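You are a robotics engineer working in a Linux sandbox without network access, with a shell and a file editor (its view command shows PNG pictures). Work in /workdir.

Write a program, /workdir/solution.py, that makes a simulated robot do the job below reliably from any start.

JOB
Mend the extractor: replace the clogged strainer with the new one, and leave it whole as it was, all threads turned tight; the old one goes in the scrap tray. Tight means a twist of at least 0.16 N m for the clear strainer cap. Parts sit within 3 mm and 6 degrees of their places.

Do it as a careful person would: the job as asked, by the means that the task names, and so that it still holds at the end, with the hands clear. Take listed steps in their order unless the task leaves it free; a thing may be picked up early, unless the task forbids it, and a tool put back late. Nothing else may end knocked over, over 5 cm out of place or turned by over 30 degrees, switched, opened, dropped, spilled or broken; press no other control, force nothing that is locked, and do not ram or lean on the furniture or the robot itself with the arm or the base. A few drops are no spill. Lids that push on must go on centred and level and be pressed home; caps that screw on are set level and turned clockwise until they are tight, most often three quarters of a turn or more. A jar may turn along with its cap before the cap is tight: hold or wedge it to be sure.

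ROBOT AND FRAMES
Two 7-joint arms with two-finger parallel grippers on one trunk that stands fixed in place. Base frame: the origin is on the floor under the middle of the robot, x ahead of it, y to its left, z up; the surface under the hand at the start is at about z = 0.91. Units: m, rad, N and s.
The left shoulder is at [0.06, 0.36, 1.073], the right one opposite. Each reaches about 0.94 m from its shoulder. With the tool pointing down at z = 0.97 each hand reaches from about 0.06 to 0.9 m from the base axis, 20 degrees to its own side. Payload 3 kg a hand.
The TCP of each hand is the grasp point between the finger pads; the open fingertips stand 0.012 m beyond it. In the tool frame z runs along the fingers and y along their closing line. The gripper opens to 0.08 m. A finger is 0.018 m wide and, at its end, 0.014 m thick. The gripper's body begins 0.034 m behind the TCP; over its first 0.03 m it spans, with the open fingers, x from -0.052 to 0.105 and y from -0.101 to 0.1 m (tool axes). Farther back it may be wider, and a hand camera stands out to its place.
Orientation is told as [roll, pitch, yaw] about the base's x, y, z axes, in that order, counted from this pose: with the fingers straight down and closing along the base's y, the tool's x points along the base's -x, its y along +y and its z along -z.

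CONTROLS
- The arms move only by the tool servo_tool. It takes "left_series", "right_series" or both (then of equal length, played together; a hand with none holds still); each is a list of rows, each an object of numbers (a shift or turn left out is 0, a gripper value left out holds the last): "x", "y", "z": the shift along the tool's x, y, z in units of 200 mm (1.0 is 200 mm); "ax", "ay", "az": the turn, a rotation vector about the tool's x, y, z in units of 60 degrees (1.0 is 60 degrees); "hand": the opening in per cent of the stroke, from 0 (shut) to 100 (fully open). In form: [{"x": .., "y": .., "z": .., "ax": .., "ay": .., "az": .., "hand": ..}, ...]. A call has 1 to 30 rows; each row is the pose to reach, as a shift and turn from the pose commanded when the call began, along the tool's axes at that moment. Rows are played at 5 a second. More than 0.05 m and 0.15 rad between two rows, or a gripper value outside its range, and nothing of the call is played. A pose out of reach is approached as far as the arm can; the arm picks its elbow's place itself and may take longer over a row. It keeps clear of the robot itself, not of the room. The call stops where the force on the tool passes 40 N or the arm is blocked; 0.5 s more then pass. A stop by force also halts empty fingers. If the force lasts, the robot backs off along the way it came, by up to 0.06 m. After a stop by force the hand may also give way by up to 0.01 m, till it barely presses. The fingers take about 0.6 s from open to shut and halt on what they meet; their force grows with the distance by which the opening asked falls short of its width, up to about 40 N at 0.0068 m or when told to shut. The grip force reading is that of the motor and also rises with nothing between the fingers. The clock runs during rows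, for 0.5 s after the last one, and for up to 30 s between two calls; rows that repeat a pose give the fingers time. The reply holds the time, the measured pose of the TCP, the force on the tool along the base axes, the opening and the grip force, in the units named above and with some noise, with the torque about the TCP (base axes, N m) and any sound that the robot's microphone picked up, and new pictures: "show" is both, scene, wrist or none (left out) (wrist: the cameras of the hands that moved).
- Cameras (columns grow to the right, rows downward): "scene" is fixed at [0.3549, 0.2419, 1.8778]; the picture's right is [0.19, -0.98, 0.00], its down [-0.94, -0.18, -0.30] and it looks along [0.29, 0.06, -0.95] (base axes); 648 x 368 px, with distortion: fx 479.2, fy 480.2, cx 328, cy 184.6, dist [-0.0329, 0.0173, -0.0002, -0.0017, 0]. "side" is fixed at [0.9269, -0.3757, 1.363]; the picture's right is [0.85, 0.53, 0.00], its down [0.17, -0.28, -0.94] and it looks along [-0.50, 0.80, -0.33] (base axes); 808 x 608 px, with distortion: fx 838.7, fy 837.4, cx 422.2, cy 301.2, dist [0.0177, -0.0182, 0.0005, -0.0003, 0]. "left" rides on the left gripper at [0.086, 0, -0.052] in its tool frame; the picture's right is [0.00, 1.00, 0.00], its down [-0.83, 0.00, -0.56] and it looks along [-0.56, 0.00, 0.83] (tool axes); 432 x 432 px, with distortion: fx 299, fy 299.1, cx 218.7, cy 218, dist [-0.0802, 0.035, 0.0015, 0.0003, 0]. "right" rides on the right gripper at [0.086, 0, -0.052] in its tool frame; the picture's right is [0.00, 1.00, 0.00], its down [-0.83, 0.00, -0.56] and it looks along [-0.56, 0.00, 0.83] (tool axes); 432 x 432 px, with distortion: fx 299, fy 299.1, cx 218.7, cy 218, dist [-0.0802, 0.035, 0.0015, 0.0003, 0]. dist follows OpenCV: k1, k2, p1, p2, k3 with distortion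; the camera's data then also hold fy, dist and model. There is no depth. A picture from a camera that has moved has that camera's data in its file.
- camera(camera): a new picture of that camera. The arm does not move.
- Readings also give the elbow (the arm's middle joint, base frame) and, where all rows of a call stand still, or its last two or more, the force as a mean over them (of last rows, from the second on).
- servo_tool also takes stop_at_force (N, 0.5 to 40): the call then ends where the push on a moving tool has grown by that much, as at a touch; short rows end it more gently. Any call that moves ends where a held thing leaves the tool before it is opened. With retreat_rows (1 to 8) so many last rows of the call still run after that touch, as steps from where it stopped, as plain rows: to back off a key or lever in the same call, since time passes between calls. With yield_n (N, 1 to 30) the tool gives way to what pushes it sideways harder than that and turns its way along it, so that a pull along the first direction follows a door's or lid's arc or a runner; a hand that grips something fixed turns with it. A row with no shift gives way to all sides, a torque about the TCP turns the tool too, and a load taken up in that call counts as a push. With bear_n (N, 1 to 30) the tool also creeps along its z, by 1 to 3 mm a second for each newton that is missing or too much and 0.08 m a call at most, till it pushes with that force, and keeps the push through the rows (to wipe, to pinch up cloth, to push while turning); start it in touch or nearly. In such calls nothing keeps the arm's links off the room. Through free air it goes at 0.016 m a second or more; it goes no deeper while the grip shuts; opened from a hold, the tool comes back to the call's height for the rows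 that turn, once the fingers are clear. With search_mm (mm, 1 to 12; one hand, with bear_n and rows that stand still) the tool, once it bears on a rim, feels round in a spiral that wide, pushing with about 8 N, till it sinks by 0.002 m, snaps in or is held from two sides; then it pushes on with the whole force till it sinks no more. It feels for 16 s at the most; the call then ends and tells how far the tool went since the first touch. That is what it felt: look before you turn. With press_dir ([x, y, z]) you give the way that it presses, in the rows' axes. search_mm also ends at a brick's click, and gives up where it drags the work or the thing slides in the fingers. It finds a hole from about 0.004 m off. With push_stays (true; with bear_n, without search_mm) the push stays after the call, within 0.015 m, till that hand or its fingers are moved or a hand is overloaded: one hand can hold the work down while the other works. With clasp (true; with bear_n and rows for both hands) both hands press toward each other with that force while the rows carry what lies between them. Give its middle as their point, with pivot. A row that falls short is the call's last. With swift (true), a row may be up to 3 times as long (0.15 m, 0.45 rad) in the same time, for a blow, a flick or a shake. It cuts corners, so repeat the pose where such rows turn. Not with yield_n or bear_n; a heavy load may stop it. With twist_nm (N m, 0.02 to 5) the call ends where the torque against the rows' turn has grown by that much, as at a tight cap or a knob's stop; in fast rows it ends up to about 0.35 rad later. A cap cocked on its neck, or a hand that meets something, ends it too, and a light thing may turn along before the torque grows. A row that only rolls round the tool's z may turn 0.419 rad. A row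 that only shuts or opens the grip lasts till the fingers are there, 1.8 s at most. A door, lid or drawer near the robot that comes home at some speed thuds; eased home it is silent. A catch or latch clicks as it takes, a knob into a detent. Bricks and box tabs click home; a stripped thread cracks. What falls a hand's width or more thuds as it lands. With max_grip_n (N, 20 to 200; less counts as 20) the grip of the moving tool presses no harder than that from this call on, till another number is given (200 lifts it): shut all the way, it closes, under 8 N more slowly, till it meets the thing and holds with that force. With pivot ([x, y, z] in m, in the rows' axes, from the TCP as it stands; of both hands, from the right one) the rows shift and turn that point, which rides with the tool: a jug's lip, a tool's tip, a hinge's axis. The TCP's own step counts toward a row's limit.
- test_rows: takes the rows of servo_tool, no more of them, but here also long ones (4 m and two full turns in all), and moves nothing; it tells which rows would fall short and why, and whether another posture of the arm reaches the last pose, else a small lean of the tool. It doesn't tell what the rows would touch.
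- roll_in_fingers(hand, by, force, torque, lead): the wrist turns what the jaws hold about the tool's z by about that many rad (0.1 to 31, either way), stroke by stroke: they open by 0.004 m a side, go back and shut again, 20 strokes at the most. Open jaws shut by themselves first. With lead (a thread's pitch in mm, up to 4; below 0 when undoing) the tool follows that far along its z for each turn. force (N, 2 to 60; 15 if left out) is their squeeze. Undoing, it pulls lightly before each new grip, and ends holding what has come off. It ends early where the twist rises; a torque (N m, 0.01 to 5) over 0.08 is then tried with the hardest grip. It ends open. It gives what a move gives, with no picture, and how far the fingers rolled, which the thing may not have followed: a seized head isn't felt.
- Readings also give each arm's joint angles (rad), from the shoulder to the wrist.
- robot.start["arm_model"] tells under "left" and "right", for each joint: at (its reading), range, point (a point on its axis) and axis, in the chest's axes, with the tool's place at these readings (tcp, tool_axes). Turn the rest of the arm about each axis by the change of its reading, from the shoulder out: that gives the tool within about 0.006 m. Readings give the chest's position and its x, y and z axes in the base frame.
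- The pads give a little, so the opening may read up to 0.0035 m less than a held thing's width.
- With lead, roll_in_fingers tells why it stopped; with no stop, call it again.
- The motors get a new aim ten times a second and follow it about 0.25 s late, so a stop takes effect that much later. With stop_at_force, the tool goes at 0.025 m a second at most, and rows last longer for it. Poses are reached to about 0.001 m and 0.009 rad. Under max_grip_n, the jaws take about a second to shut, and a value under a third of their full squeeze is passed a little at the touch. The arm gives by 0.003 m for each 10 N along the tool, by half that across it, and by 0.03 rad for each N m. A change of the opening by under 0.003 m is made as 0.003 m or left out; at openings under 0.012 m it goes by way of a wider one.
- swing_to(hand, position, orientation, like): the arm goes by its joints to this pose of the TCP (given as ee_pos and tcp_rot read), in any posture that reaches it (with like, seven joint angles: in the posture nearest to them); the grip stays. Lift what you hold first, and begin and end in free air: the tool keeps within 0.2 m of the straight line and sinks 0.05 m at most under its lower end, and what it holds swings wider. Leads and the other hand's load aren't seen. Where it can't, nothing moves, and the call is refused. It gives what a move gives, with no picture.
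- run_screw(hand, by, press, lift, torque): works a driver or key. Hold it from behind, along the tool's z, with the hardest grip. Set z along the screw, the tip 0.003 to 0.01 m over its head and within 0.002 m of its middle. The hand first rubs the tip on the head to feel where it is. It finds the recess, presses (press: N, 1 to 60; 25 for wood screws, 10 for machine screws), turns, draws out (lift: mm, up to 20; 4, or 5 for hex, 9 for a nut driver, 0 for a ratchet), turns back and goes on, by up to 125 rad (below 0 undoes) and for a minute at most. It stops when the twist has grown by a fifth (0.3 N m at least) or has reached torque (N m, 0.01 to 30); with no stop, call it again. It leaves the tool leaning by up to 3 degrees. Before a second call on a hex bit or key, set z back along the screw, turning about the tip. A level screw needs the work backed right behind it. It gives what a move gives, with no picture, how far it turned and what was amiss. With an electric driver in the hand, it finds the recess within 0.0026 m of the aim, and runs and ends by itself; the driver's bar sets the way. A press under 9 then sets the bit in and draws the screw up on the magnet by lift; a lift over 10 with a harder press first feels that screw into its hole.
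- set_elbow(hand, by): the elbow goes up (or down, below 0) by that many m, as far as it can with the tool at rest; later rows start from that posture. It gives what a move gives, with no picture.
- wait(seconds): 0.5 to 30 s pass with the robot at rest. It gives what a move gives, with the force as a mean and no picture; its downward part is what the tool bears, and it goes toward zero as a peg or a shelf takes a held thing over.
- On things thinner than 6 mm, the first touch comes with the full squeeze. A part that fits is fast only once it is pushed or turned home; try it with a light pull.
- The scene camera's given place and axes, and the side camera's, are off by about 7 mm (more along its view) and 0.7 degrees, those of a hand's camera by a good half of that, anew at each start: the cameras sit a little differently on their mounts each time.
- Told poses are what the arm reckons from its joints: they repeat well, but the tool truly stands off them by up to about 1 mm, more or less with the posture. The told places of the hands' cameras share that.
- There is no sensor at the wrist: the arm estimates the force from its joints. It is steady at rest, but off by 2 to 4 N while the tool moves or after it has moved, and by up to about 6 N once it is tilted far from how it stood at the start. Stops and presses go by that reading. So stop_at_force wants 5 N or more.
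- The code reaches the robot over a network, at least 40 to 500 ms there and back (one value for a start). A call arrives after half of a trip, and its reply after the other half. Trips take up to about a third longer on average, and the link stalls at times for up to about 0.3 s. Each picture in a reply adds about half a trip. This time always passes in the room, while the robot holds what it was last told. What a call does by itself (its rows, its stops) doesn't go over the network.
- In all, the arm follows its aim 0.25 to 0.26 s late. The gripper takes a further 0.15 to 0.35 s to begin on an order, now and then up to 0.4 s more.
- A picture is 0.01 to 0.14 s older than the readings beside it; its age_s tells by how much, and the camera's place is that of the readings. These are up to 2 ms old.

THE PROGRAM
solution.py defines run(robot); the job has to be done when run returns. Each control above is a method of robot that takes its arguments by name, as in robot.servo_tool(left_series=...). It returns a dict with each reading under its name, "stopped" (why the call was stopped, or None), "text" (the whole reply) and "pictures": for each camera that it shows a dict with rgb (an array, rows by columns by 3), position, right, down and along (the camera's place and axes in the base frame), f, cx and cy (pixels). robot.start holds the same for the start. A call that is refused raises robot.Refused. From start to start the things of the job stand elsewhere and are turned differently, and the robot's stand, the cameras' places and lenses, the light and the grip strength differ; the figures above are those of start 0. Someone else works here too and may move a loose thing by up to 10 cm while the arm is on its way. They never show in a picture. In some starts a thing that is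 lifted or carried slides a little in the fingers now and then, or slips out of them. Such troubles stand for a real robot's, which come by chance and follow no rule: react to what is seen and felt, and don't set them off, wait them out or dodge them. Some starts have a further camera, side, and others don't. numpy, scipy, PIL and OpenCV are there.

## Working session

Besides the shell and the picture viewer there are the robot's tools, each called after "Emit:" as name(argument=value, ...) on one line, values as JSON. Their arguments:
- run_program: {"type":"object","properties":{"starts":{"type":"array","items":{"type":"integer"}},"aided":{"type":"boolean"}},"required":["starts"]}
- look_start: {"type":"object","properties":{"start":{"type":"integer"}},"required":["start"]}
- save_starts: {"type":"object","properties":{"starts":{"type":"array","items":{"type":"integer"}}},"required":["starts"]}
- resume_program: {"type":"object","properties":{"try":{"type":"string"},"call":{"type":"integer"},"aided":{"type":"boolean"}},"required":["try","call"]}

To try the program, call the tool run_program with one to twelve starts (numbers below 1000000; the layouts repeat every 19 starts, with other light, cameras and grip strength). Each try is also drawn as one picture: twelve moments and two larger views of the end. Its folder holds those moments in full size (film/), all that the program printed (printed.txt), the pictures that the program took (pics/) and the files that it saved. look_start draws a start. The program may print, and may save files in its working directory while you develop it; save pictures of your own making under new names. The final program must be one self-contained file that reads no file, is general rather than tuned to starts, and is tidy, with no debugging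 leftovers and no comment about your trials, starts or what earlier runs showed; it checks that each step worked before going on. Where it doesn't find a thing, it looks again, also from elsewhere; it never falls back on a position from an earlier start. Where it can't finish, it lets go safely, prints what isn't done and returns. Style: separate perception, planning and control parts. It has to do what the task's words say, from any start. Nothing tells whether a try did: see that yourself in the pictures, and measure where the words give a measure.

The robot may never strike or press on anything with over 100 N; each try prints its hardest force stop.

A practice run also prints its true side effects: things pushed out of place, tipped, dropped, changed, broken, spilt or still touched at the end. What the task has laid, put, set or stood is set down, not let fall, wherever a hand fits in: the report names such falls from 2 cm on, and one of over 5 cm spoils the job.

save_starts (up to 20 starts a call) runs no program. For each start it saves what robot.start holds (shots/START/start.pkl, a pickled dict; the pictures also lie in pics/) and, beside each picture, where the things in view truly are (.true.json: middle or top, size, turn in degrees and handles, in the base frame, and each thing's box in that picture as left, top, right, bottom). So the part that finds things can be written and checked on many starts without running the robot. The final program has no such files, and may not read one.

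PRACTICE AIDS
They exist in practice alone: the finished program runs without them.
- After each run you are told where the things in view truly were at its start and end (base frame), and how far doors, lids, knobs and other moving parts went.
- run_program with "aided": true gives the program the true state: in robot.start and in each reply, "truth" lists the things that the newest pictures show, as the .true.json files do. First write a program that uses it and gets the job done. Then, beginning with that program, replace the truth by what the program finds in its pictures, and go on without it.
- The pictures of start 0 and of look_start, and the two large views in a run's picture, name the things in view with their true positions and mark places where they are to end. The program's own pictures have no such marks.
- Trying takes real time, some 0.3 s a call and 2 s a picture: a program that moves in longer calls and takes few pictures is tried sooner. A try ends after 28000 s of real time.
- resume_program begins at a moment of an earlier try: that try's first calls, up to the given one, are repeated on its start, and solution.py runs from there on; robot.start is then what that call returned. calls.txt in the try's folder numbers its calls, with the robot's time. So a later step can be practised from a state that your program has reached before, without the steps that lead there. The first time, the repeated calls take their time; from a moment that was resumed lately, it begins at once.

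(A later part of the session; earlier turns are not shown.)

Emit:
run_program(starts=[531,532,533,534,535,536,537,538,539,540], aided=false)

```text
start 531: the program ran to its end; ended at 477 s after 234 calls; force stops 0; side effects: none; picture: runs/052_start531/film.png
truly, at the start (base frame, m): strainer middle [0.693, 0.141, 0.938], turned 97.0 degrees; clear strainer cap middle [0.73, 0.392, 1.02], turned -90.0 degrees; clogged strainer middle [0.73, 0.392, 1.013], turned -90.0 degrees; scrap top [0.699, 0.247, 0.914], turned -155.0 degrees; scrap tray middle [0.699, 0.247, 0.922], turned -155.0 degrees; dirty beaker middle [0.88, -0.09, 0.946], turned -30.0 degrees
truly, at the end (base frame, m): strainer middle [0.728, 0.391, 1.013], turned 136.0 degrees; clear strainer cap middle [0.729, 0.391, 1.02], turned -33.0 degrees; clogged strainer middle [0.698, 0.247, 0.942], turned -102.0 degrees; scrap top [0.699, 0.247, 0.914], turned -155.0 degrees; extractor middle [0.729, 0.434, 0.964], turned -91.0 degrees; scrap tray middle [0.699, 0.247, 0.922], turned -155.0 degrees; kitchen scale tare button middle [1.014, 0.365, 0.929], slid to -0.0 (shut 0.0, open 0.002); medium measuring cylinder middle [1.05, 0.18, 1.01], turned -90.0 degrees; top wide drawer middle [0.772, 0.225, 0.752], slid to 0.0 (shut 0.0, open 0.42); kitchen scale middle [1.1, 0.42, 0.919], turned -90.0 degrees
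truly, parts that move: kitchen scale tare button slides from 0 (shut) to 2 (open) mm: -0 at the start, -0 to -0 on the way, -0 at the end; top wide drawer slides from 0 (shut) to 420 (open) mm: 0 at the start, 0 to 0 on the way, 0 at the end; middle wide drawer slides from 0 (shut) to 420 (open) mm: 0 at the start, 0 to 0 on the way, 0 at the end
The extractor is mended.

start 532: the program ran to its end; ended at 528 s after 304 calls; force stops 0; side effects: none; picture: runs/052_start532/film.png
truly, at the start (base frame, m): strainer middle [0.685, 0.184, 0.938], turned 168.0 degrees; clear strainer cap middle [0.68, 0.442, 1.02], turned -90.0 degrees; clogged strainer middle [0.68, 0.442, 1.013], turned -90.0 degrees; scrap top [0.607, 0.327, 0.914], turned 162.0 degrees; extractor middle [0.68, 0.485, 0.964], turned -90.0 degrees; scrap tray middle [0.607, 0.327, 0.922], turned 162.0 degrees
truly, at the end (base frame, m): strainer middle [0.681, 0.442, 1.013], turned 168.0 degrees; clear strainer cap middle [0.68, 0.441, 1.02], turned -39.0 degrees; clogged strainer middle [0.605, 0.327, 0.942], turned -117.0 degrees; scrap top [0.607, 0.327, 0.914], turned 162.0 degrees; extractor middle [0.68, 0.484, 0.964], turned -90.0 degrees; scrap tray middle [0.607, 0.327, 0.922], turned 162.0 degrees; top wide drawer middle [0.722, 0.275, 0.752], slid to 0.0 (shut 0.0, open 0.42); kitchen scale middle [1.05, 0.47, 0.919], turned -90.0 degrees
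truly, parts that move: kitchen scale tare button slides from 0 (shut) to 2 (open) mm: -0 at the start, -0 to -0 on the way, -0 at the end; top wide drawer slides from 0 (shut) to 420 (open) mm: 0 at the start, 0 to 0 on the way, 0 at the end; middle wide drawer slides from 0 (shut) to 420 (open) mm: 0 at the start, 0 to 0 on the way, 0 at the end
The extractor is mended.

start 533: the program ran to its end; ended at 492 s after 226 calls; force stops 0; side effects: none; picture: runs/052_start533/film.png
truly, at the start (base frame, m): strainer middle [0.549, 0.448, 0.938], turned 142.0 degrees; clear strainer cap middle [0.68, 0.392, 1.02], turned -90.0 degrees; clogged strainer middle [0.68, 0.392, 1.013], turned -90.0 degrees; scrap top [0.587, 0.177, 0.914], turned 14.0 degrees; scrap tray middle [0.587, 0.177, 0.922], turned 14.0 degrees
truly, at the end (base frame, m): strainer middle [0.68, 0.392, 1.013], turned 153.0 degrees; clear strainer cap middle [0.68, 0.392, 1.02], turned -43.0 degrees; clogged strainer middle [0.584, 0.176, 0.942], turned -131.0 degrees; scrap top [0.587, 0.177, 0.914], turned 14.0 degrees; extractor middle [0.68, 0.435, 0.964], turned -90.0 degrees; scrap tray middle [0.587, 0.177, 0.922], turned 14.0 degrees; kitchen scale tare button middle [0.964, 0.365, 0.929], slid to -0.0 (shut 0.0, open 0.002); medium measuring cylinder middle [1.0, 0.18, 1.01], turned -90.0 degrees; top wide drawer middle [0.722, 0.225, 0.752], slid to 0.0 (shut 0.0, open 0.42); kitchen scale middle [1.05, 0.42, 0.919], turned -90.0 degrees
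truly, parts that move: kitchen scale tare button slides from 0 (shut) to 2 (open) mm: -0 at the start, -0 to -0 on the way, -0 at the end; top wide drawer slides from 0 (shut) to 420 (open) mm: 0 at the start, 0 to 0 on the way, 0 at the end; middle wide drawer slides from 0 (shut) to 420 (open) mm: 0 at the start, 0 to 0 on the way, 0 at the end
The extractor is mended.

start 534: the program ran to its end; ended at 547 s after 229 calls; force stops 0; side effects: none; picture: runs/052_start534/film.png
truly, at the start (base frame, m): strainer middle [0.482, 0.391, 0.938], turned -5.0 degrees; clear strainer cap middle [0.63, 0.392, 1.02], turned -90.0 degrees; clogged strainer middle [0.63, 0.392, 1.013], turned -90.0 degrees; scrap top [0.645, 0.255, 0.914], turned -90.0 degrees; dirty beaker middle [0.78, -0.09, 0.946], turned -30.0 degrees; scrap tray middle [0.645, 0.255, 0.922], turned -90.0 degrees; extractor middle [0.63, 0.435, 0.964], turned -90.0 degrees
truly, at the end (base frame, m): strainer middle [0.631, 0.392, 1.013], turned -4.0 degrees; clear strainer cap middle [0.63, 0.391, 1.02], turned -40.0 degrees; clogged strainer middle [0.643, 0.253, 0.942], turned -85.0 degrees; scrap top [0.645, 0.255, 0.914], turned -90.0 degrees; extractor middle [0.631, 0.434, 0.964], turned -91.0 degrees; scrap tray middle [0.645, 0.255, 0.922], turned -90.0 degrees; kitchen scale tare button middle [0.914, 0.365, 0.929], slid to -0.0 (shut 0.0, open 0.002); top wide drawer middle [0.671, 0.225, 0.752], slid to 0.0 (shut 0.0, open 0.42); kitchen scale middle [1.0, 0.42, 0.919], turned -90.0 degrees
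truly, parts that move: kitchen scale tare button slides from 0 (shut) to 2 (open) mm: -0 at the start, -0 to -0 on the way, -0 at the end; top wide drawer slides from 0 (shut) to 420 (open) mm: 0 at the start, 0 to 0 on the way, 0 at the end
The extractor is mended.

start 535: the program ran to its end; ended at 484 s after 227 calls; force stops 0; side effects: none; picture: runs/052_start535/film.png
truly, at the start (base frame, m): strainer middle [0.701, 0.129, 0.938], turned -168.0 degrees; clear strainer cap middle [0.78, 0.392, 1.02], turned -90.0 degrees; clogged strainer middle [0.78, 0.392, 1.013], turned -90.0 degrees; scrap top [0.772, 0.262, 0.914], turned 141.0 degrees; extractor middle [0.78, 0.435, 0.964], turned -90.0 degrees
truly, at the end (base frame, m): strainer middle [0.779, 0.392, 1.013], turned -168.0 degrees; clear strainer cap middle [0.779, 0.392, 1.02], turned -44.0 degrees; clogged strainer middle [0.77, 0.262, 0.942], turned -85.0 degrees; scrap top [0.772, 0.262, 0.914], turned 141.0 degrees; extractor middle [0.78, 0.435, 0.964], turned -90.0 degrees; scrap tray middle [0.772, 0.262, 0.922], turned 141.0 degrees; kitchen scale tare button middle [1.064, 0.365, 0.929], slid to -0.0 (shut 0.0, open 0.002); medium measuring cylinder middle [1.1, 0.18, 1.01], turned -90.0 degrees; top wide drawer middle [0.821, 0.225, 0.752], slid to 0.0 (shut 0.0, open 0.42); kitchen scale middle [1.15, 0.42, 0.919], turned -90.0 degrees
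truly, parts that move: kitchen scale tare button slides from 0 (shut) to 2 (open) mm: -0 at the start, -0 to -0 on the way, -0 at the end; top wide drawer slides from 0 (shut) to 420 (open) mm: 0 at the start, 0 to 0 on the way, 0 at the end; middle wide drawer slides from 0 (shut) to 420 (open) mm: 0 at the start, 0 to 0 on the way, 0 at the end
The extractor is mended.

start 536: the program ran to its end; ended at 509 s after 246 calls; force stops 0; side effects: none; picture: runs/052_start536/film.png
truly, at the start (base frame, m): strainer middle [0.584, 0.279, 0.938], turned 154.0 degrees; clear strainer cap middle [0.73, 0.392, 1.02], turned -90.0 degrees; clogged strainer middle [0.73, 0.392, 1.013], turned -90.0 degrees; scrap top [0.708, 0.274, 0.914], turned -88.0 degrees; scrap tray middle [0.708, 0.274, 0.922], turned -88.0 degrees
truly, at the end (base frame, m): strainer middle [0.73, 0.392, 1.013], turned 153.0 degrees; clear strainer cap middle [0.73, 0.392, 1.02], turned -41.0 degrees; clogged strainer middle [0.707, 0.272, 0.942], turned -97.0 degrees; scrap top [0.708, 0.274, 0.914], turned -88.0 degrees; extractor middle [0.73, 0.435, 0.964], turned -90.0 degrees; scrap tray middle [0.708, 0.274, 0.922], turned -88.0 degrees; kitchen scale tare button middle [1.014, 0.365, 0.929], slid to -0.0 (shut 0.0, open 0.002); medium measuring cylinder middle [1.05, 0.18, 1.01], turned -90.0 degrees; top wide drawer middle [0.772, 0.225, 0.752], slid to 0.0 (shut 0.0, open 0.42); kitchen scale middle [1.1, 0.42, 0.919], turned -90.0 degrees
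truly, parts that move: kitchen scale tare button slides from 0 (shut) to 2 (open) mm: -0 at the start, -0 to -0 on the way, -0 at the end; top wide drawer slides from 0 (shut) to 420 (open) mm: 0 at the start, 0 to 0 on the way, 0 at the end; middle wide drawer slides from 0 (shut) to 420 (open) mm: 0 at the start, 0 to 0 on the way, 0 at the end
The extractor is mended.

start 537: the program ran to its end; ended at 566 s after 334 calls; force stops 0; side effects: none; picture: runs/052_start537/film.png
truly, at the start (base frame, m): strainer middle [0.602, 0.133, 0.938], turned -169.0 degrees; clear strainer cap middle [0.73, 0.392, 1.02], turned -90.0 degrees; clogged strainer middle [0.73, 0.392, 1.013], turned -90.0 degrees; scrap top [0.706, 0.223, 0.914], turned 16.0 degrees; scrap tray middle [0.706, 0.223, 0.922], turned 16.0 degrees
truly, at the end (base frame, m): strainer middle [0.731, 0.393, 1.013], turned -169.0 degrees; clear strainer cap middle [0.73, 0.392, 1.02], turned -39.0 degrees; clogged strainer middle [0.702, 0.223, 0.942], turned -131.0 degrees; scrap top [0.706, 0.223, 0.914], turned 16.0 degrees; extractor middle [0.73, 0.435, 0.964], turned -90.0 degrees; scrap tray middle [0.706, 0.223, 0.922], turned 16.0 degrees; top wide drawer middle [0.772, 0.225, 0.752], slid to 0.0 (shut 0.0, open 0.42); kitchen scale middle [1.1, 0.42, 0.919], turned -90.0 degrees
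truly, parts that move: kitchen scale tare button slides from 0 (shut) to 2 (open) mm: -0 at the start, -0 to -0 on the way, -0 at the end; top wide drawer slides from 0 (shut) to 420 (open) mm: 0 at the start, 0 to 0 on the way, 0 at the end; middle wide drawer slides from 0 (shut) to 420 (open) mm: 0 at the start, 0 to 0 on the way, 0 at the end
The extractor is mended.

start 538: the program ran to its end; ended at 529 s after 224 calls; force stops 1, the hardest at 40 N; side effects: none; picture: runs/052_start538/film.png
truly, at the start (base frame, m): strainer middle [0.568, 0.268, 0.938], turned 11.0 degrees; clear strainer cap middle [0.68, 0.442, 1.02], turned -90.0 degrees; clogged strainer middle [0.68, 0.442, 1.013], turned -90.0 degrees; scrap top [0.67, 0.286, 0.914], turned -141.0 degrees; scrap tray middle [0.67, 0.286, 0.922], turned -141.0 degrees; dirty beaker middle [0.83, -0.04, 0.946], turned -30.0 degrees
truly, at the end (base frame, m): strainer middle [0.568, 0.268, 0.938], turned 11.0 degrees; clear strainer cap middle [0.582, 0.47, 0.935], turned -136.0 degrees; clogged strainer middle [0.68, 0.441, 1.013], turned -90.0 degrees; extractor middle [0.68, 0.484, 0.964], turned -90.0 degrees; scrap tray middle [0.67, 0.286, 0.922], turned -141.0 degrees; kitchen scale tare button middle [0.964, 0.415, 0.929], slid to -0.0 (shut 0.0, open 0.002); top wide drawer middle [0.722, 0.275, 0.752], slid to 0.0 (shut 0.0, open 0.42); kitchen scale middle [1.05, 0.47, 0.919], turned -90.0 degrees
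truly, parts that move: kitchen scale tare button slides from 0 (shut) to 2 (open) mm: -0 at the start, -0 to -0 on the way, -0 at the end; top wide drawer slides from 0 (shut) to 420 (open) mm: 0 at the start, 0 to 0 on the way, 0 at the end; middle wide drawer slides from 0 (shut) to 420 (open) mm: 0 at the start, 0 to 0 on the way, 0 at the end
Setback: the cap is not where it was.
Setback: the arm stopped: stopped in row 22 (left hand): the arm was blocked (forearm on something outside); the commanded pose is now the measured one.
Setback: the arm stopped: stopped in row 9 (left hand): the arm was blocked (forearm on something outside); the commanded pose is now the measured one.
Setback: the arm stopped: stopped in row 9 (left hand): the force on the tool passed its limit at 40 N (the readings are from after the stop); the commanded pose is now the measured one.
Setback: the arm stopped: stopped in row 2 (left hand): the arm was blocked; the commanded pose is now the measured one.
Setback: the arm stopped: stopped in row 6 (left hand): the arm was blocked (forearm on something outside); the commanded pose is now the measured one.
Not done: taking the cap off; putting the clogged strainer in the tray; putting the new strainer in; screwing the cap on.

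start 539: the program ran to its end; ended at 480 s after 240 calls; force stops 0; side effects: none; picture: runs/052_start539/film.png
truly, at the start (base frame, m): strainer middle [0.524, 0.306, 0.938], turned -30.0 degrees; clear strainer cap middle [0.63, 0.392, 1.02], turned -90.0 degrees; clogged strainer middle [0.63, 0.392, 1.013], turned -90.0 degrees; scrap top [0.645, 0.255, 0.914], turned -90.0 degrees; scrap tray middle [0.645, 0.255, 0.922], turned -90.0 degrees; dirty beaker middle [0.78, -0.09, 0.946], turned -30.0 degrees
truly, at the end (base frame, m): strainer middle [0.629, 0.392, 1.013], turned -53.0 degrees; clear strainer cap middle [0.629, 0.392, 1.02], turned -40.0 degrees; clogged strainer middle [0.642, 0.252, 0.942], turned -91.0 degrees; extractor middle [0.63, 0.435, 0.964], turned -90.0 degrees; scrap tray middle [0.645, 0.255, 0.922], turned -90.0 degrees; kitchen scale tare button middle [0.914, 0.365, 0.929], slid to -0.0 (shut 0.0, open 0.002); medium measuring cylinder middle [0.95, 0.18, 1.01], turned -90.0 degrees; top wide drawer middle [0.672, 0.225, 0.752], slid to 0.0 (shut 0.0, open 0.42); kitchen scale middle [1.0, 0.42, 0.919], turned -90.0 degrees
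truly, parts that move: kitchen scale tare button slides from 0 (shut) to 2 (open) mm: -0 at the start, -0 to -0 on the way, -0 at the end; middle wide drawer slides from 0 (shut) to 420 (open) mm: 0 at the start, 0 to 0 on the way, 0 at the end; top wide drawer slides from 0 (shut) to 420 (open) mm: 0 at the start, 0 to 0 on the way, 0 at the end
The extractor is mended.

start 540: the program ran to its end; ended at 489 s after 242 calls; force stops 0; side effects: none; picture: runs/052_start540/film.png
truly, at the start (base frame, m): strainer middle [0.628, 0.35, 0.938], turned -93.0 degrees; clear strainer cap middle [0.73, 0.392, 1.02], turned -90.0 degrees; clogged strainer middle [0.73, 0.392, 1.013], turned -90.0 degrees; scrap top [0.669, 0.19, 0.914], turned -44.0 degrees; scrap tray middle [0.669, 0.19, 0.922], turned -44.0 degrees; dirty beaker middle [0.88, -0.09, 0.946], turned -30.0 degrees
truly, at the end (base frame, m): strainer middle [0.729, 0.392, 1.013], turned -92.0 degrees; clear strainer cap middle [0.729, 0.391, 1.02], turned -43.0 degrees; clogged strainer middle [0.668, 0.19, 0.942], turned -131.0 degrees; scrap top [0.669, 0.19, 0.914], turned -44.0 degrees; extractor middle [0.73, 0.434, 0.964], turned -91.0 degrees; scrap tray middle [0.669, 0.19, 0.922], turned -44.0 degrees; kitchen scale tare button middle [1.014, 0.365, 0.929], slid to -0.0 (shut 0.0, open 0.002); medium measuring cylinder middle [1.05, 0.18, 1.01], turned -90.0 degrees; top wide drawer middle [0.772, 0.225, 0.752], slid to 0.0 (shut 0.0, open 0.42); kitchen scale middle [1.1, 0.42, 0.919], turned -90.0 degrees
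truly, parts that move: kitchen scale tare button slides from 0 (shut) to 2 (open) mm: -0 at the start, -0 to -0 on the way, -0 at the end; top wide drawer slides from 0 (shut) to 420 (open) mm: 0 at the start, 0 to 0 on the way, 0 at the end; middle wide drawer slides from 0 (shut) to 420 (open) mm: 0 at the start, 0 to 0 on the way, 0 at the end
The extractor is mended.
```

```bash
cd /workdir; cat runs/052_start538/printed.txt; ls runs/052_start538 runs/052_start538/pics | head -120; wc runs/052_start538/calls.txt; wc -l src/*
```

```text
Setback: the cap is not where it was.
Setback: the arm stopped: stopped in row 22 (left hand): the arm was blocked (forearm on something outside); the commanded pose is now the measured one.
Setback: the arm stopped: stopped in row 9 (left hand): the arm was blocked (forearm on something outside); the commanded pose is now the measured one.
Setback: the arm stopped: stopped in row 9 (left hand): the force on the tool passed its limit at 40 N (the readings are from after the stop); the commanded pose is now the measured one.
Setback: the arm stopped: stopped in row 2 (left hand): the arm was blocked; the commanded pose is now the measured one.
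Setback: the arm stopped: stopped in row 6 (left hand): the arm was blocked (forearm on something outside); the commanded pose is now the measured one.
Not done: taking the cap off; putting the clogged strainer in the tray; putting the new strainer in; screwing the cap on.
runs/052_start538:
calls.txt
film
film.png
pics
printed.txt
solution.py

runs/052_start538/pics:
000_left.json
000_left.png
000_right.json
000_right.png
000_scene.json
000_scene.png
000_side.json
000_side.png
002_scene.json
002_scene.png
004_left.json
004_left.png
007_left.json
007_left.png
009_left.json
009_left.png
012_left.json
012_left.png
014_left.json
014_left.png
017_left.json
017_left.png
019_left.json
019_left.png
022_left.json
022_left.png
026_left.json
026_left.png
029_left.json
029_left.png
033_left.json
033_left.png
036_left.json
036_left.png
043_left.json
043_left.png
110_left.json
110_left.png
116_left.json
116_left.png
118_left.json
118_left.png
120_left.json
120_left.png
125_left.json
125_left.png
128_left.json
128_left.png
133_left.json
133_left.png
136_left.json
136_left.png
140_left.json
140_left.png
144_left.json
144_left.png
147_left.json
147_left.png
150_left.json
150_left.png
154_left.json
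154_left.png
157_left.json
157_left.png
160_left.json
160_left.png
166_left.json
166_left.png
170_left.json
170_left.png
173_left.json
173_left.png
176_left.json
176_left.png
190_left.json
190_left.png
193_left.json
193_left.png
197_left.json
197_left.png
200_left.json
200_left.png
226_left.json
226_left.png
229_left.json
229_left.png
232_left.json
232_left.png
236_left.json
236_left.png
251_left.json
251_left.png
254_left.json
254_left.png
257_left.json
257_left.png
260_left.json
260_left.png
 224  896 4715 runs/052_start538/calls.txt
  184 src/p0_head.py
   73 src/p1_view.py
  156 src/p2_outline.py
  122 src/p3_scene.py
  159 src/p4_find.py
   66 src/p5_calibrate.py
  336 src/p6_plan.py
  131 src/p7_arm.py
  220 src/p8_hand.py
  325 src/p9_job.py
 1772 total
```

View /workdir/runs/052_start538/film.png

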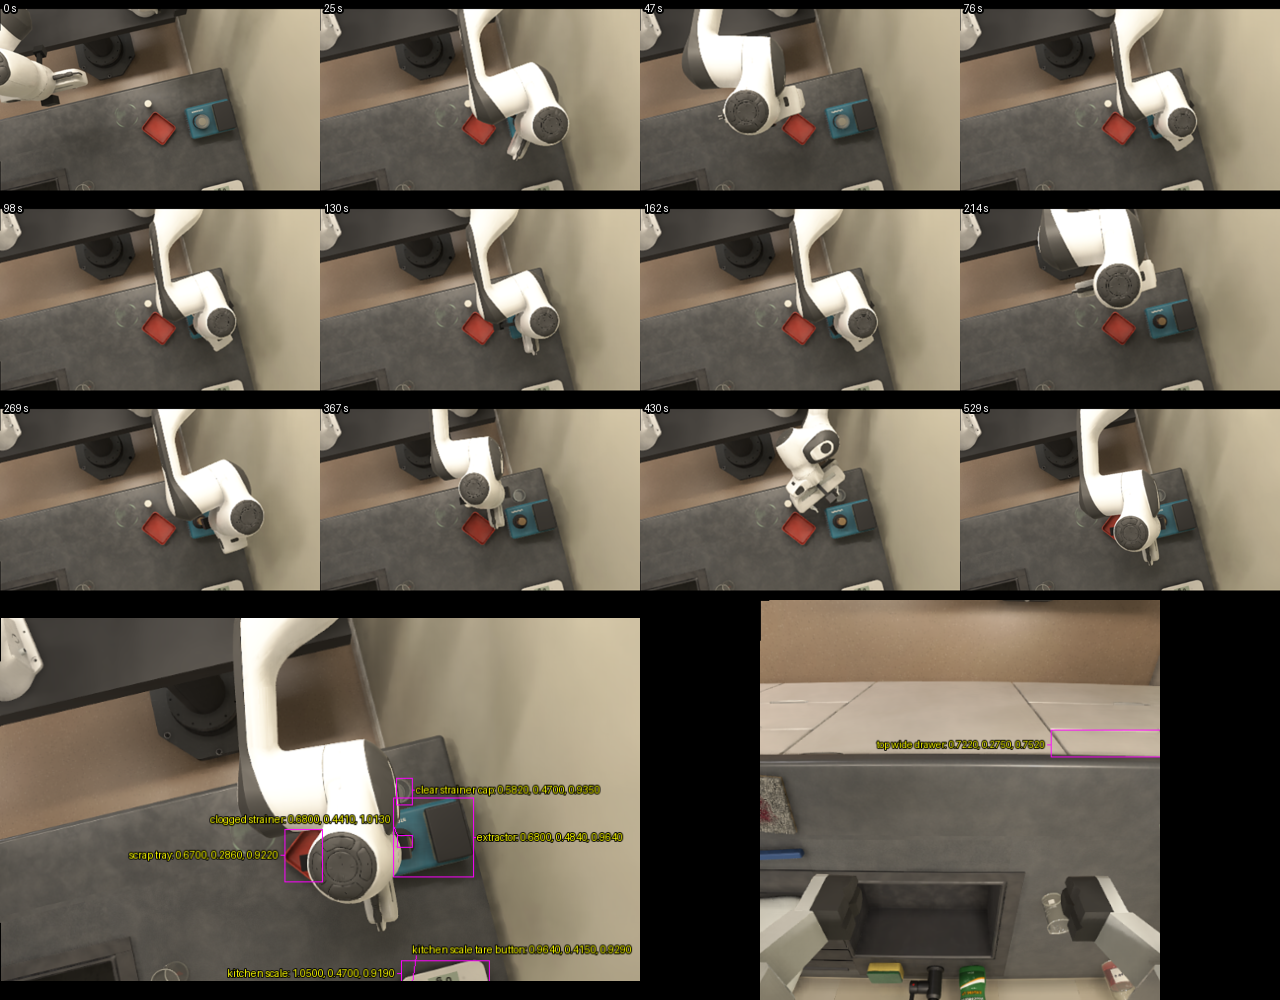

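```bash
cd /workdir; cat src/p9_job.py; cat mt.py; cat runs/052_start538/calls.txt | tr '\n' ';' | cut -c1-5000
```

```text
# ---------------------------------------------------------------------------------------------------------
# The job
# ---------------------------------------------------------------------------------------------------------

class Scout:
    """Takes pictures and keeps the scene up to date."""

    def __init__(self, robot, hand):
        self.robot, self.hand, self.arm, self.scene = robot, hand, hand.arm, hand.scene

    def look_from(self, pose):
        self.hand.travel(pose, None if self.hand.part else FULL_OPENING)
        return self.arm.look()

    def views_from(self, poses):
        return (self.look_from(pose) for pose in poses if self.arm.reaches(self.hand.route_to(pose)))

    def look_round(self, target):
        return list(self.views_from(viewpoints_round(self.scene, target)))

    def overviews(self):
        return self.views_from(overview_poses(self.scene))

    def scene_view(self):
        return View(self.robot.camera(camera="scene")["pictures"]["scene"])

    def spot_extractor(self):
        """Finds the extractor roughly, first from afar and then from nearer."""
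        views = chain([self.scene_view()], self.views_from(SCOUTING_POSES))
        found = next(filter(None, (find_extractor(view, self.scene.counter) for view in views)), None)
        if found:
            self.scene.wall = found.xy[1] + WALL_DISTANCE
            view = self.look_from(viewpoint(at_height(found.xy, self.scene.counter + DECK), 0.27, 0.0, 0.15))
            found = find_extractor(view, self.scene.counter)
        if not found:
            raise Setback("the extractor was not found")
        return found.xy

    def survey(self):
        """Calibrates the hand's camera on the closed extractor, and finds the things of the job."""
        scene = self.scene
        neck = self.spot_extractor()
        views = [self.look_from(pose.shifted(at_height(neck, scene.counter))) for pose in CALIBRATION_POSES]
        mount_error, closed = calibrate_mount(views, neck, scene.counter)
        if closed.score < 0.65:
            raise Setback("the cap was not seen well enough")
        self.arm.mount_error = mount_error
        neck, scene.counter = closed.placement.centre[:2], closed.placement.centre[2] - CLOSED.height / 2 - DECK
        scene.extractor, scene.wall = turn_extractor(views, neck, scene.counter), neck[1] + WALL_DISTANCE
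        scene.parts = {CAP: scene.on_neck(CAP, CAP_SEAT), OLD: scene.on_neck(OLD, DECK)}
        scene.lost = {NEW: at_height(neck, scene.counter)}
        views = list(islice(self.overviews(), 2))
        self.locate_tray(*views)
        sightings = chain.from_iterable(search_part([view], NEW, scene, neck, 0.42, upright=True) for view in views)
        clear = next((sighting for sighting in sightings if sighting.score > MIN_CLEAR_SCORE), None)
        if clear:
            scene.note(NEW, clear.placement)
        else:
            self.find(NEW)
        scene.bare = bare_counter(views, neck, scene.counter)

    def locate_tray(self, *views):
        """Finds the tray, in these views if they show it. Gives how far it is from where it was thought to be."""
        views = chain(views, self.overviews())
        found = next(filter(None, (find_tray(view, self.scene.counter) for view in views)), None)
        if not found:
            raise Setback("the scrap tray was not found")
        before, self.scene.tray = self.scene.tray or found, found
        return np.linalg.norm(found.xy - before.xy)

    def locate_extractor(self):
        for view in self.overviews():
            found = find_extractor(view, self.scene.counter)
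            if found:
                self.scene.move_extractor(found)
                flange = self.scene.on_neck(FLANGE, DECK)
                views = self.look_round(flange.centre)
                sighting = fit_near(views, FLANGE, flange, reach=0.024) if views else None
                if sighting and sighting.likely:
                    self.scene.move_extractor(turn_extractor(views, sighting.placement.centre[:2], self.scene.counter))
                    return
        raise Setback("the extractor was not found")

    def check_neck(self, view):
        """Measures the neck's place anew. A held cap hides much of it, so then small changes don't count."""
        sighting = fit_near([view], FLANGE, self.scene.on_neck(FLANGE, DECK))
        if not sighting.likely:
            self.locate_extractor()
            raise Setback("the extractor was not where it had been")
        if self.hand.part is not CAP or self.scene.off_neck(sighting.placement) > 0.0035:
            self.scene.move_extractor(replace(self.scene.extractor, xy=sighting.placement.centre[:2]))

    def confirm(self, part, view):
        """Checks that a part is where it is thought to be. Gives the small shift that was found."""
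        expected = self.scene.parts[part]
        sighting = fit_near([view], part, expected)
        if not sighting.likely:
            self.scene.lose_track(part)
            raise Setback(f"the {part.name} is not where it was")
        self.scene.parts[part] = sighting.placement
        return sighting.placement.centre - expected.centre

    def check_cap_seated(self):
        seated = self.scene.on_neck(CAP, CAP_SEAT)
        views = self.look_round(seated.centre)
        sighting = fit_freely(views, CAP, seated) if views else Sighting(0.0, seated)
        height = sighting.placement.centre[2] - seated.centre[2]
        if not sighting.likely or height > 0.002 or sighting.placement.tilt > 0.1:
            raise Setback("the cap is not down on its seat")

    def inspect(self, part, around):
        """Looks for a part near a place from three sides. Tells whether it is there."""
        for _ in range(2):
            views = self.look_round(at_height(around[:2], self.scene.level(around[:2]) + part.radius))
            sightings = search_part(views, part, self.scene, around, 0.11)
            if not sightings:
                return False
            placement = sightings[0].placement
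            if np.linalg.norm(placement.centre[:2] - around[:2]) < 0.05:
                self.scene.note(part, placement)
                return True
            around = placement.centre
        return False

    def find(self, part):
        """Looks for a part where it was last seen, then wherever an overview suggests it."""
        scene, tried = self.scene, []
        for view in self.overviews():
            extractor = find_extractor(view, scene.counter) if not tried else None
            if extractor and np.linalg.norm(extractor.xy - scene.extractor.xy) > 0.015:
                self.locate_extractor()
            scene.tray = find_tray(view, scene.counter) or scene.tray
            for lead in self.leads(part, view):
                if all(np.linalg.norm(lead[:2] - other[:2]) > 0.04 for other in tried):
                    tried.append(lead)
                    if self.inspect(part, lead):
                        return
        raise Missing(f"the {part.name} was not found")

    def leads(self, part, view):
        yield self.scene.lost[part]
        sightings = search_part([view], part, self.scene, self.scene.extractor.xy - [0, 0.15], 0.42)
        places = (sighting.placement.centre for sighting in sightings)
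        yield from islice((place for place in places if self.scene.may_hold_part(place[:2])), 3)


class Job:
    """The steps of the repair. Each can be begun again after a setback."""

    def __init__(self, robot):
        self.scene, self.arm, self.other_arm = Scene(), Arm(robot, "left"), Arm(robot, "right")
        self.hand = Hand(self.arm, self.scene)
        self.scout = Scout(robot, self.hand)

    def choose_grasp(self, options):
        """The best pose that the arm reaches and its opening, or None."""
        for poses, opening in options:
            goal = self.hand.first_reached(poses)
            if goal:
                return goal, opening
        return None

    def reach_round(self, part, goal, opening):
        """Brings the open fingers round a part, looking on the way whether it is still there."""
        for height in (0.075, APPROACH):
            self.hand.travel(goal.shifted(height * UP), opening)
            goal = goal.shifted(self.scout.confirm(part, self.arm.look()))
        self.arm.settle(goal.shifted(APPROACH * UP))
        if self.arm.feel_toward(goal, force=8):
            self.scene.lose_track(part)
            raise Setback(f"something is in the way at the {part.name}")
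        self.arm.settle(goal)
        expected = self.scene.parts[part]
        if np.linalg.norm(self.scout.confirm(part, self.arm.look())) > 0.006:
            raise Setback(f"the {part.name} has moved")
        self.scene.parts[part] = expected

    def make_room(self, part):
        """Takes a part that lies near something in any way and lays it down in the open, or moves the cap from it."""
        scene, placement = self.scene, self.scene.parts[part]
        grasp = self.choose_grasp(makeshift_grasps(scene, part)) if abs(placement.axis[2]) < 0.25 else None
        goals = clear_poses(scene, part, grasp[0]) if grasp else []
        if goals:
            self.reach_round(part, *grasp)
            self.hand.shift(part, goals[0])
        elif part is NEW and np.linalg.norm(scene.parts[CAP].centre - placement.centre) < 0.14:
            self.take(CAP)
            self.set_down([xy for xy in free_spots(scene, CAP) if np.linalg.norm(xy - placement.centre[:2]) > 0.15])
        else:
            scene.lose_track(part)
            raise OutOfGrasp(f"the fingers can't get round the {part.name}")

    def take(self, part):
        if self.hand.part is part:
            return
        self.put_aside()
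        for lost in list(self.scene.lost):
            self.scout.find(lost)
        grasp = self.choose_grasp(grasps(self.scene, part))
        if not grasp:
            self.make_room(part)
            raise Setback(f"room had to be made round the {part.name}")
        self.reach_round(part, *grasp)
        self.hand.grip(part)
        self.scene.taken.append(self.hand.load.axis)
        if self.hand.on_thread:
            self.hand.unscrew()
        self.hand.lift()

    def choose_set_down(self, spots):
        goal = self.hand.first_reached(set_down_poses(self.scene, self.hand.part, self.hand.hold, spots))
        if not goal:
            raise Setback(f"there is no room to set the {self.hand.part.name} down")
        return goal

    def set_down(self, spots):
        """Sets the held part down on one of the spots. Gives a view of it."""
        part = self.hand.part
        if self.hand.lower(self.choose_set_down(spots)) > 0.007:
            xy, room = self.scene.bare
            self.scene.bare = xy, np.minimum(room, np.linalg.norm(xy - self.hand.load.centre[:2], axis=1) - 0.03)
            raise Setback(f"something is under the {part.name}")
        self.hand.release()
        self.scene.parts[part] = settled(self.scene, part, self.scene.parts[part])
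        view = self.arm.look()
        self.scout.confirm(part, view)
        return view

    def put_aside(self):
        if self.hand.part:
            self.set_down(free_spots(self.scene, self.hand.part))

    def bring_over_neck(self, part, foot, yaw):
        """Takes a part and holds it over the neck. Gives the pose that puts its foot at that height there."""
        self.take(part)
        if self.hand.holds_straight:
            self.hand.travel(self.hand.hold.pose_for(self.scene.on_neck(part, foot + 0.06).centre, yaw))
            self.scout.check_neck(self.hand.check_hold())
        if not self.hand.holds_straight:
            self.put_aside()
            self.scene.lose_track(part)
            raise Setback(f"the {part.name} has to be taken anew")
        return self.hand.hold.pose_for(self.scene.on_neck(part, foot).centre, yaw)

    def take_cap_off(self):
        self.take(CAP)
        self.put_aside()

    def discard_old_strainer(self):
        try:
            self.take(OLD)
        except OutOfGrasp:
            if not self.scene.in_tray(self.scene.lost[OLD][:2]):
                raise
            del self.scene.lost[OLD]
            return
        for _ in range(3):
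            self.hand.travel(self.choose_set_down([self.scene.tray.xy]).shifted(0.044 * UP))
            if self.scout.locate_tray(self.hand.check_hold()) < 0.02:
                break
        self.scout.locate_tray(self.set_down([self.scene.tray.xy]))
        if not self.scene.in_tray(self.scene.parts[OLD].centre[:2]):
            raise Setback("the clogged strainer is not in the tray")

    def insert_new_strainer(self):
        if self.hand.lower(self.bring_over_neck(NEW, DECK, EASY_YAW)) > 0.004:
            self.hand.feel_for_opening()
            self.arm.feel_toward(self.arm.pose.shifted((DECK - 0.005 - self.hand.foot_height) * UP))
        if self.hand.foot_height > DECK + 0.005:
            raise Setback("the new strainer did not go into the neck")
        self.hand.release()
        self.scene.parts[NEW] = self.scene.on_neck(NEW, DECK)
        if np.linalg.norm(self.scout.confirm(NEW, self.arm.look())) > 0.004:
            raise Setback("the new strainer is not seated")

    def screw_cap_on(self):
        if self.hand.lower(self.bring_over_neck(CAP, CAP_SEAT + THREAD_START, STROKE[1])) > 0.004:
            self.hand.feel_for_opening()
        self.hand.start_thread()
        self.hand.tighten()
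        self.hand.release()
        self.scout.check_cap_seated()

    def prepare(self):
        self.other_arm.move([RIGHT_HAND_ASIDE])
        self.scout.survey()

    def withdraw(self):
        if self.hand.part:
            self.hand.let_go_below()
        self.hand.rise_clear()

    def recover(self, setback):
        self.hand.recover()
        if isinstance(setback, Bump) and self.scene.extractor:
            with suppress(Setback):
                self.hand.rise_clear()
                self.scout.locate_extractor()

    def persist(self, step, patience):
        """Tells whether the step could be done."""
        while patience > 0:
            try:
                step()
                return True
            except Setback as setback:
                print(f"Setback: {setback}.")
                patience -= setback.weight
                self.recover(setback)
        return False

    def run(self):
        steps = [("finding the things", self.prepare, 3), ("taking the cap off", self.take_cap_off, 10),
                 ("putting the clogged strainer in the tray", self.discard_old_strainer, 10),
                 ("putting the new strainer in", self.insert_new_strainer, 12),
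                 ("screwing the cap on", self.screw_cap_on, 12)]
        while steps and self.persist(*steps[0][1:]):
            steps.pop(0)
        self.persist(self.put_aside, 3)
        self.persist(self.withdraw, 3)
        print("Not done: " + "; ".join(step[0] for step in steps) + "." if steps else "The extractor is mended.")


def run(robot):
    Job(robot).run()
import sys,cv2,numpy as np
# usage: mt.py out cols scale files...
out,cols,sc=sys.argv[1],int(sys.argv[2]),float(sys.argv[3])
ims=[]
for f in sys.argv[4:]:
    im=cv2.imread(f); im=cv2.resize(im,None,fx=sc,fy=sc,interpolation=cv2.INTER_CUBIC if sc>1 else cv2.INTER_AREA)
    cv2.putText(im,'/'.join(f.split('/')[-3::2])[-28:],(5,16),0,0.5,(0,255,255),1); ims.append(im)
h=max(i.shape[0] for i in ims); w=max(i.shape[1] for i in ims)
ims=[cv2.copyMakeBorder(i,0,h-i.shape[0],0,w-i.shape[1],0) for i in ims]
while len(ims)%cols: ims.append(ims[0]*0)
cv2.imwrite(out,np.vstack([np.hstack(ims[k:k+cols]) for k in range(0,len(ims),cols)]))
1 3.1 s servo_tool;2 3.3 s camera;3 7.4 s servo_tool;4 7.6 s camera;5 11.9 s servo_tool;6 12.2 s camera;7 15.2 s servo_tool;8 15.4 s camera;9 18.7 s servo_tool;10 18.9 s camera;11 21.8 s servo_tool;12 22.0 s camera;13 25.4 s servo_tool;14 25.7 s camera;15 29.1 s servo_tool;16 29.3 s camera;17 32.0 s servo_tool;18 32.2 s camera;19 36.5 s test_rows;20 40.8 s servo_tool;21 41.0 s camera;22 41.4 s test_rows;23 43.7 s servo_tool;24 44.0 s camera;25 46.6 s test_rows;26 51.1 s servo_tool;27 51.3 s camera;28 53.5 s servo_tool;29 53.8 s camera;30 55.1 s servo_tool;31 56.4 s servo_tool;32 60.5 s servo_tool;33 61.6 s servo_tool;34 62.8 s servo_tool;35 63.0 s camera;36 65.2 s servo_tool;37 66.5 s servo_tool;38 67.7 s servo_tool;39 68.6 s servo_tool;40 70.3 s servo_tool;41 76.2 s servo_tool;42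 77.4 s servo_tool;43 78.5 s servo_tool;44 80.7 s servo_tool;45 82.1 s servo_tool;46 87.8 s servo_tool;47 88.9 s servo_tool;48 89.9 s servo_tool;49 92.0 s servo_tool;50 98.1 s servo_tool;51 99.2 s servo_tool;52 100.4 s servo_tool;53 102.1 s servo_tool;54 103.4 s servo_tool;55 109.2 s servo_tool;56 110.4 s servo_tool;57 111.3 s servo_tool;58 113.0 s servo_tool;59 118.9 s servo_tool;60 120.1 s servo_tool;61 121.2 s servo_tool;62 122.9 s servo_tool;63 124.3 s servo_tool;64 130.0 s servo_tool;65 131.2 s servo_tool;66 132.1 s servo_tool;67 134.1 s servo_tool;68 140.0 s servo_tool;69 141.1 s servo_tool;70 142.3 s servo_tool;71 144.5 s servo_tool;72 145.8 s servo_tool;73 151.5 s servo_tool;74 152.7 s servo_tool;75 153.6 s servo_tool;76 155.7 s servo_tool;77 161.7 s servo_tool;78 162.8 s servo_tool;79 163.9 s servo_tool;80 166.2 s servo_tool;81 167.5 s servo_tool;82 173.3 s servo_tool;83 174.4 s servo_tool;84 176.5 s servo_tool;85 178.3 s servo_tool;86 179.2 s test_rows;87 191.0 s servo_tool;88 191.2 s camera;89 193.3 s servo_tool;90 194.4 s servo_tool;91 199.1 s servo_tool;92 201.4 s servo_tool;93 201.7 s camera;94 205.5 s servo_tool;95 205.7 s camera;96 207.4 s servo_tool;97 207.6 s camera;98 210.1 s wait;99 210.4 s test_rows;100 214.0 s servo_tool;101 214.2 s camera;102 214.9 s test_rows;103 219.8 s servo_tool;104 220.1 s camera;105 220.4 s test_rows;106 224.0 s servo_tool;107 227.5 s servo_tool;108 227.8 s camera;109 228.1 s test_rows;110 231.8 s servo_tool;111 232.1 s camera;112 253.7 s test_rows;113 258.1 s servo_tool;114 258.3 s camera;115 264.5 s test_rows;116 268.9 s servo_tool;117 269.1 s camera;118 269.4 s test_rows;119 274.4 s servo_tool;120 274.6 s camera;121 274.9 s test_rows;122 278.9 s servo_tool;123 279.1 s camera;124 294.2 s test_rows;125 298.1 s servo_tool;126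 298.4 s camera;127 298.7 s test_rows;128 301.9 s servo_tool;129 302.1 s camera;130 302.6 s test_rows;131 305.7 s servo_tool;132 305.9 s camera;133 322.9 s test_rows;134 324.1 s servo_tool;135 325.8 s swing_to;136 328.7 s servo_tool;137 329.0 s camera;138 335.2 s test_rows;139 340.7 s servo_tool;140 340.9 s camera;141 341.3 s test_rows;142 345.2 s servo_tool;143 345.4 s camera;144 345.8 s test_rows;145 349.7 s servo_tool;146 349.9 s camera;147 367.0 s test_rows;148 374.3 s servo_tool;149 380.8 s servo_tool;150 383.0 s wait;151 384.7 s servo_tool;152 385.0 s test_rows;153 386.3 s servo_tool;154 387.2 s swing_to;155 388.2 s swing_to;156 392.8 s servo_tool;157 396.9 s servo_tool;158 397.2 s camera;159 397.8 s test_rows;160 402.2 s servo_tool;161 402.4 s camera;162 402.8 s test_rows;163 407.7 s servo_tool;164 407.9 s camera;165 408.3 s test_rows;166 412.3 s servo_tool;167 412.5 s camera;168 414.7 s test_rows;169 420.6 s servo_tool;170 424.9 s servo_tool;171 430.1 s servo_tool;172 432.3 s wait;173 434.5 s servo_tool;174 435.6 s test_rows;175 437.0 s servo_tool;176 438.7 s swing_to;177 440.4 s swing_to;178 443.5 s servo_tool;179 445.7 s wait;180 446.8 s servo_tool;181 447.8 s test_rows;182 448.9 s servo_tool;183 451.2 s wait;184 452.5 s servo_tool;185 452.7 s test_rows;186 453.9 s servo_tool;187 455.2 s swing_to;188 456.1 s swing_to;189 460.6 s servo_tool;190 464.7 s servo_tool;191 465.0 s camera;192 465.7 s test_rows;193 470.0 s servo_tool;194 470.3 s camera;195 470.6 s test_rows;196 475.6 s servo_tool;197 475.8 s camera;198 476.3 s test_rows;199 480.2 s servo_tool;200 480.5 s camera;201 482.5 s test_rows;202 483.8 s servo_tool;203 485.4 s swing_to;204 492.6 s servo_tool;205 497.1 s servo_tool;206 499.3 s wait;207 500.7 s servo_tool;208 500.9 s test_rows;209 502.1 s servo_tool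;210 503.6 s swing_to;211 505.4 s swing_to;212 507.1 s swing_to;213 511.6 s servo_tool;214 511.9 s camera;215 512.6 s test_rows;216 517.0 s servo_tool;217 517.2 s camera;218 517.7 s test_rows;219 522.7 s servo_tool;220 522.9 s camera;221 523.2 s test_rows;222 527.2 s servo_tool;223 527.4 s camera;224 529.1 s servo_tool;
```

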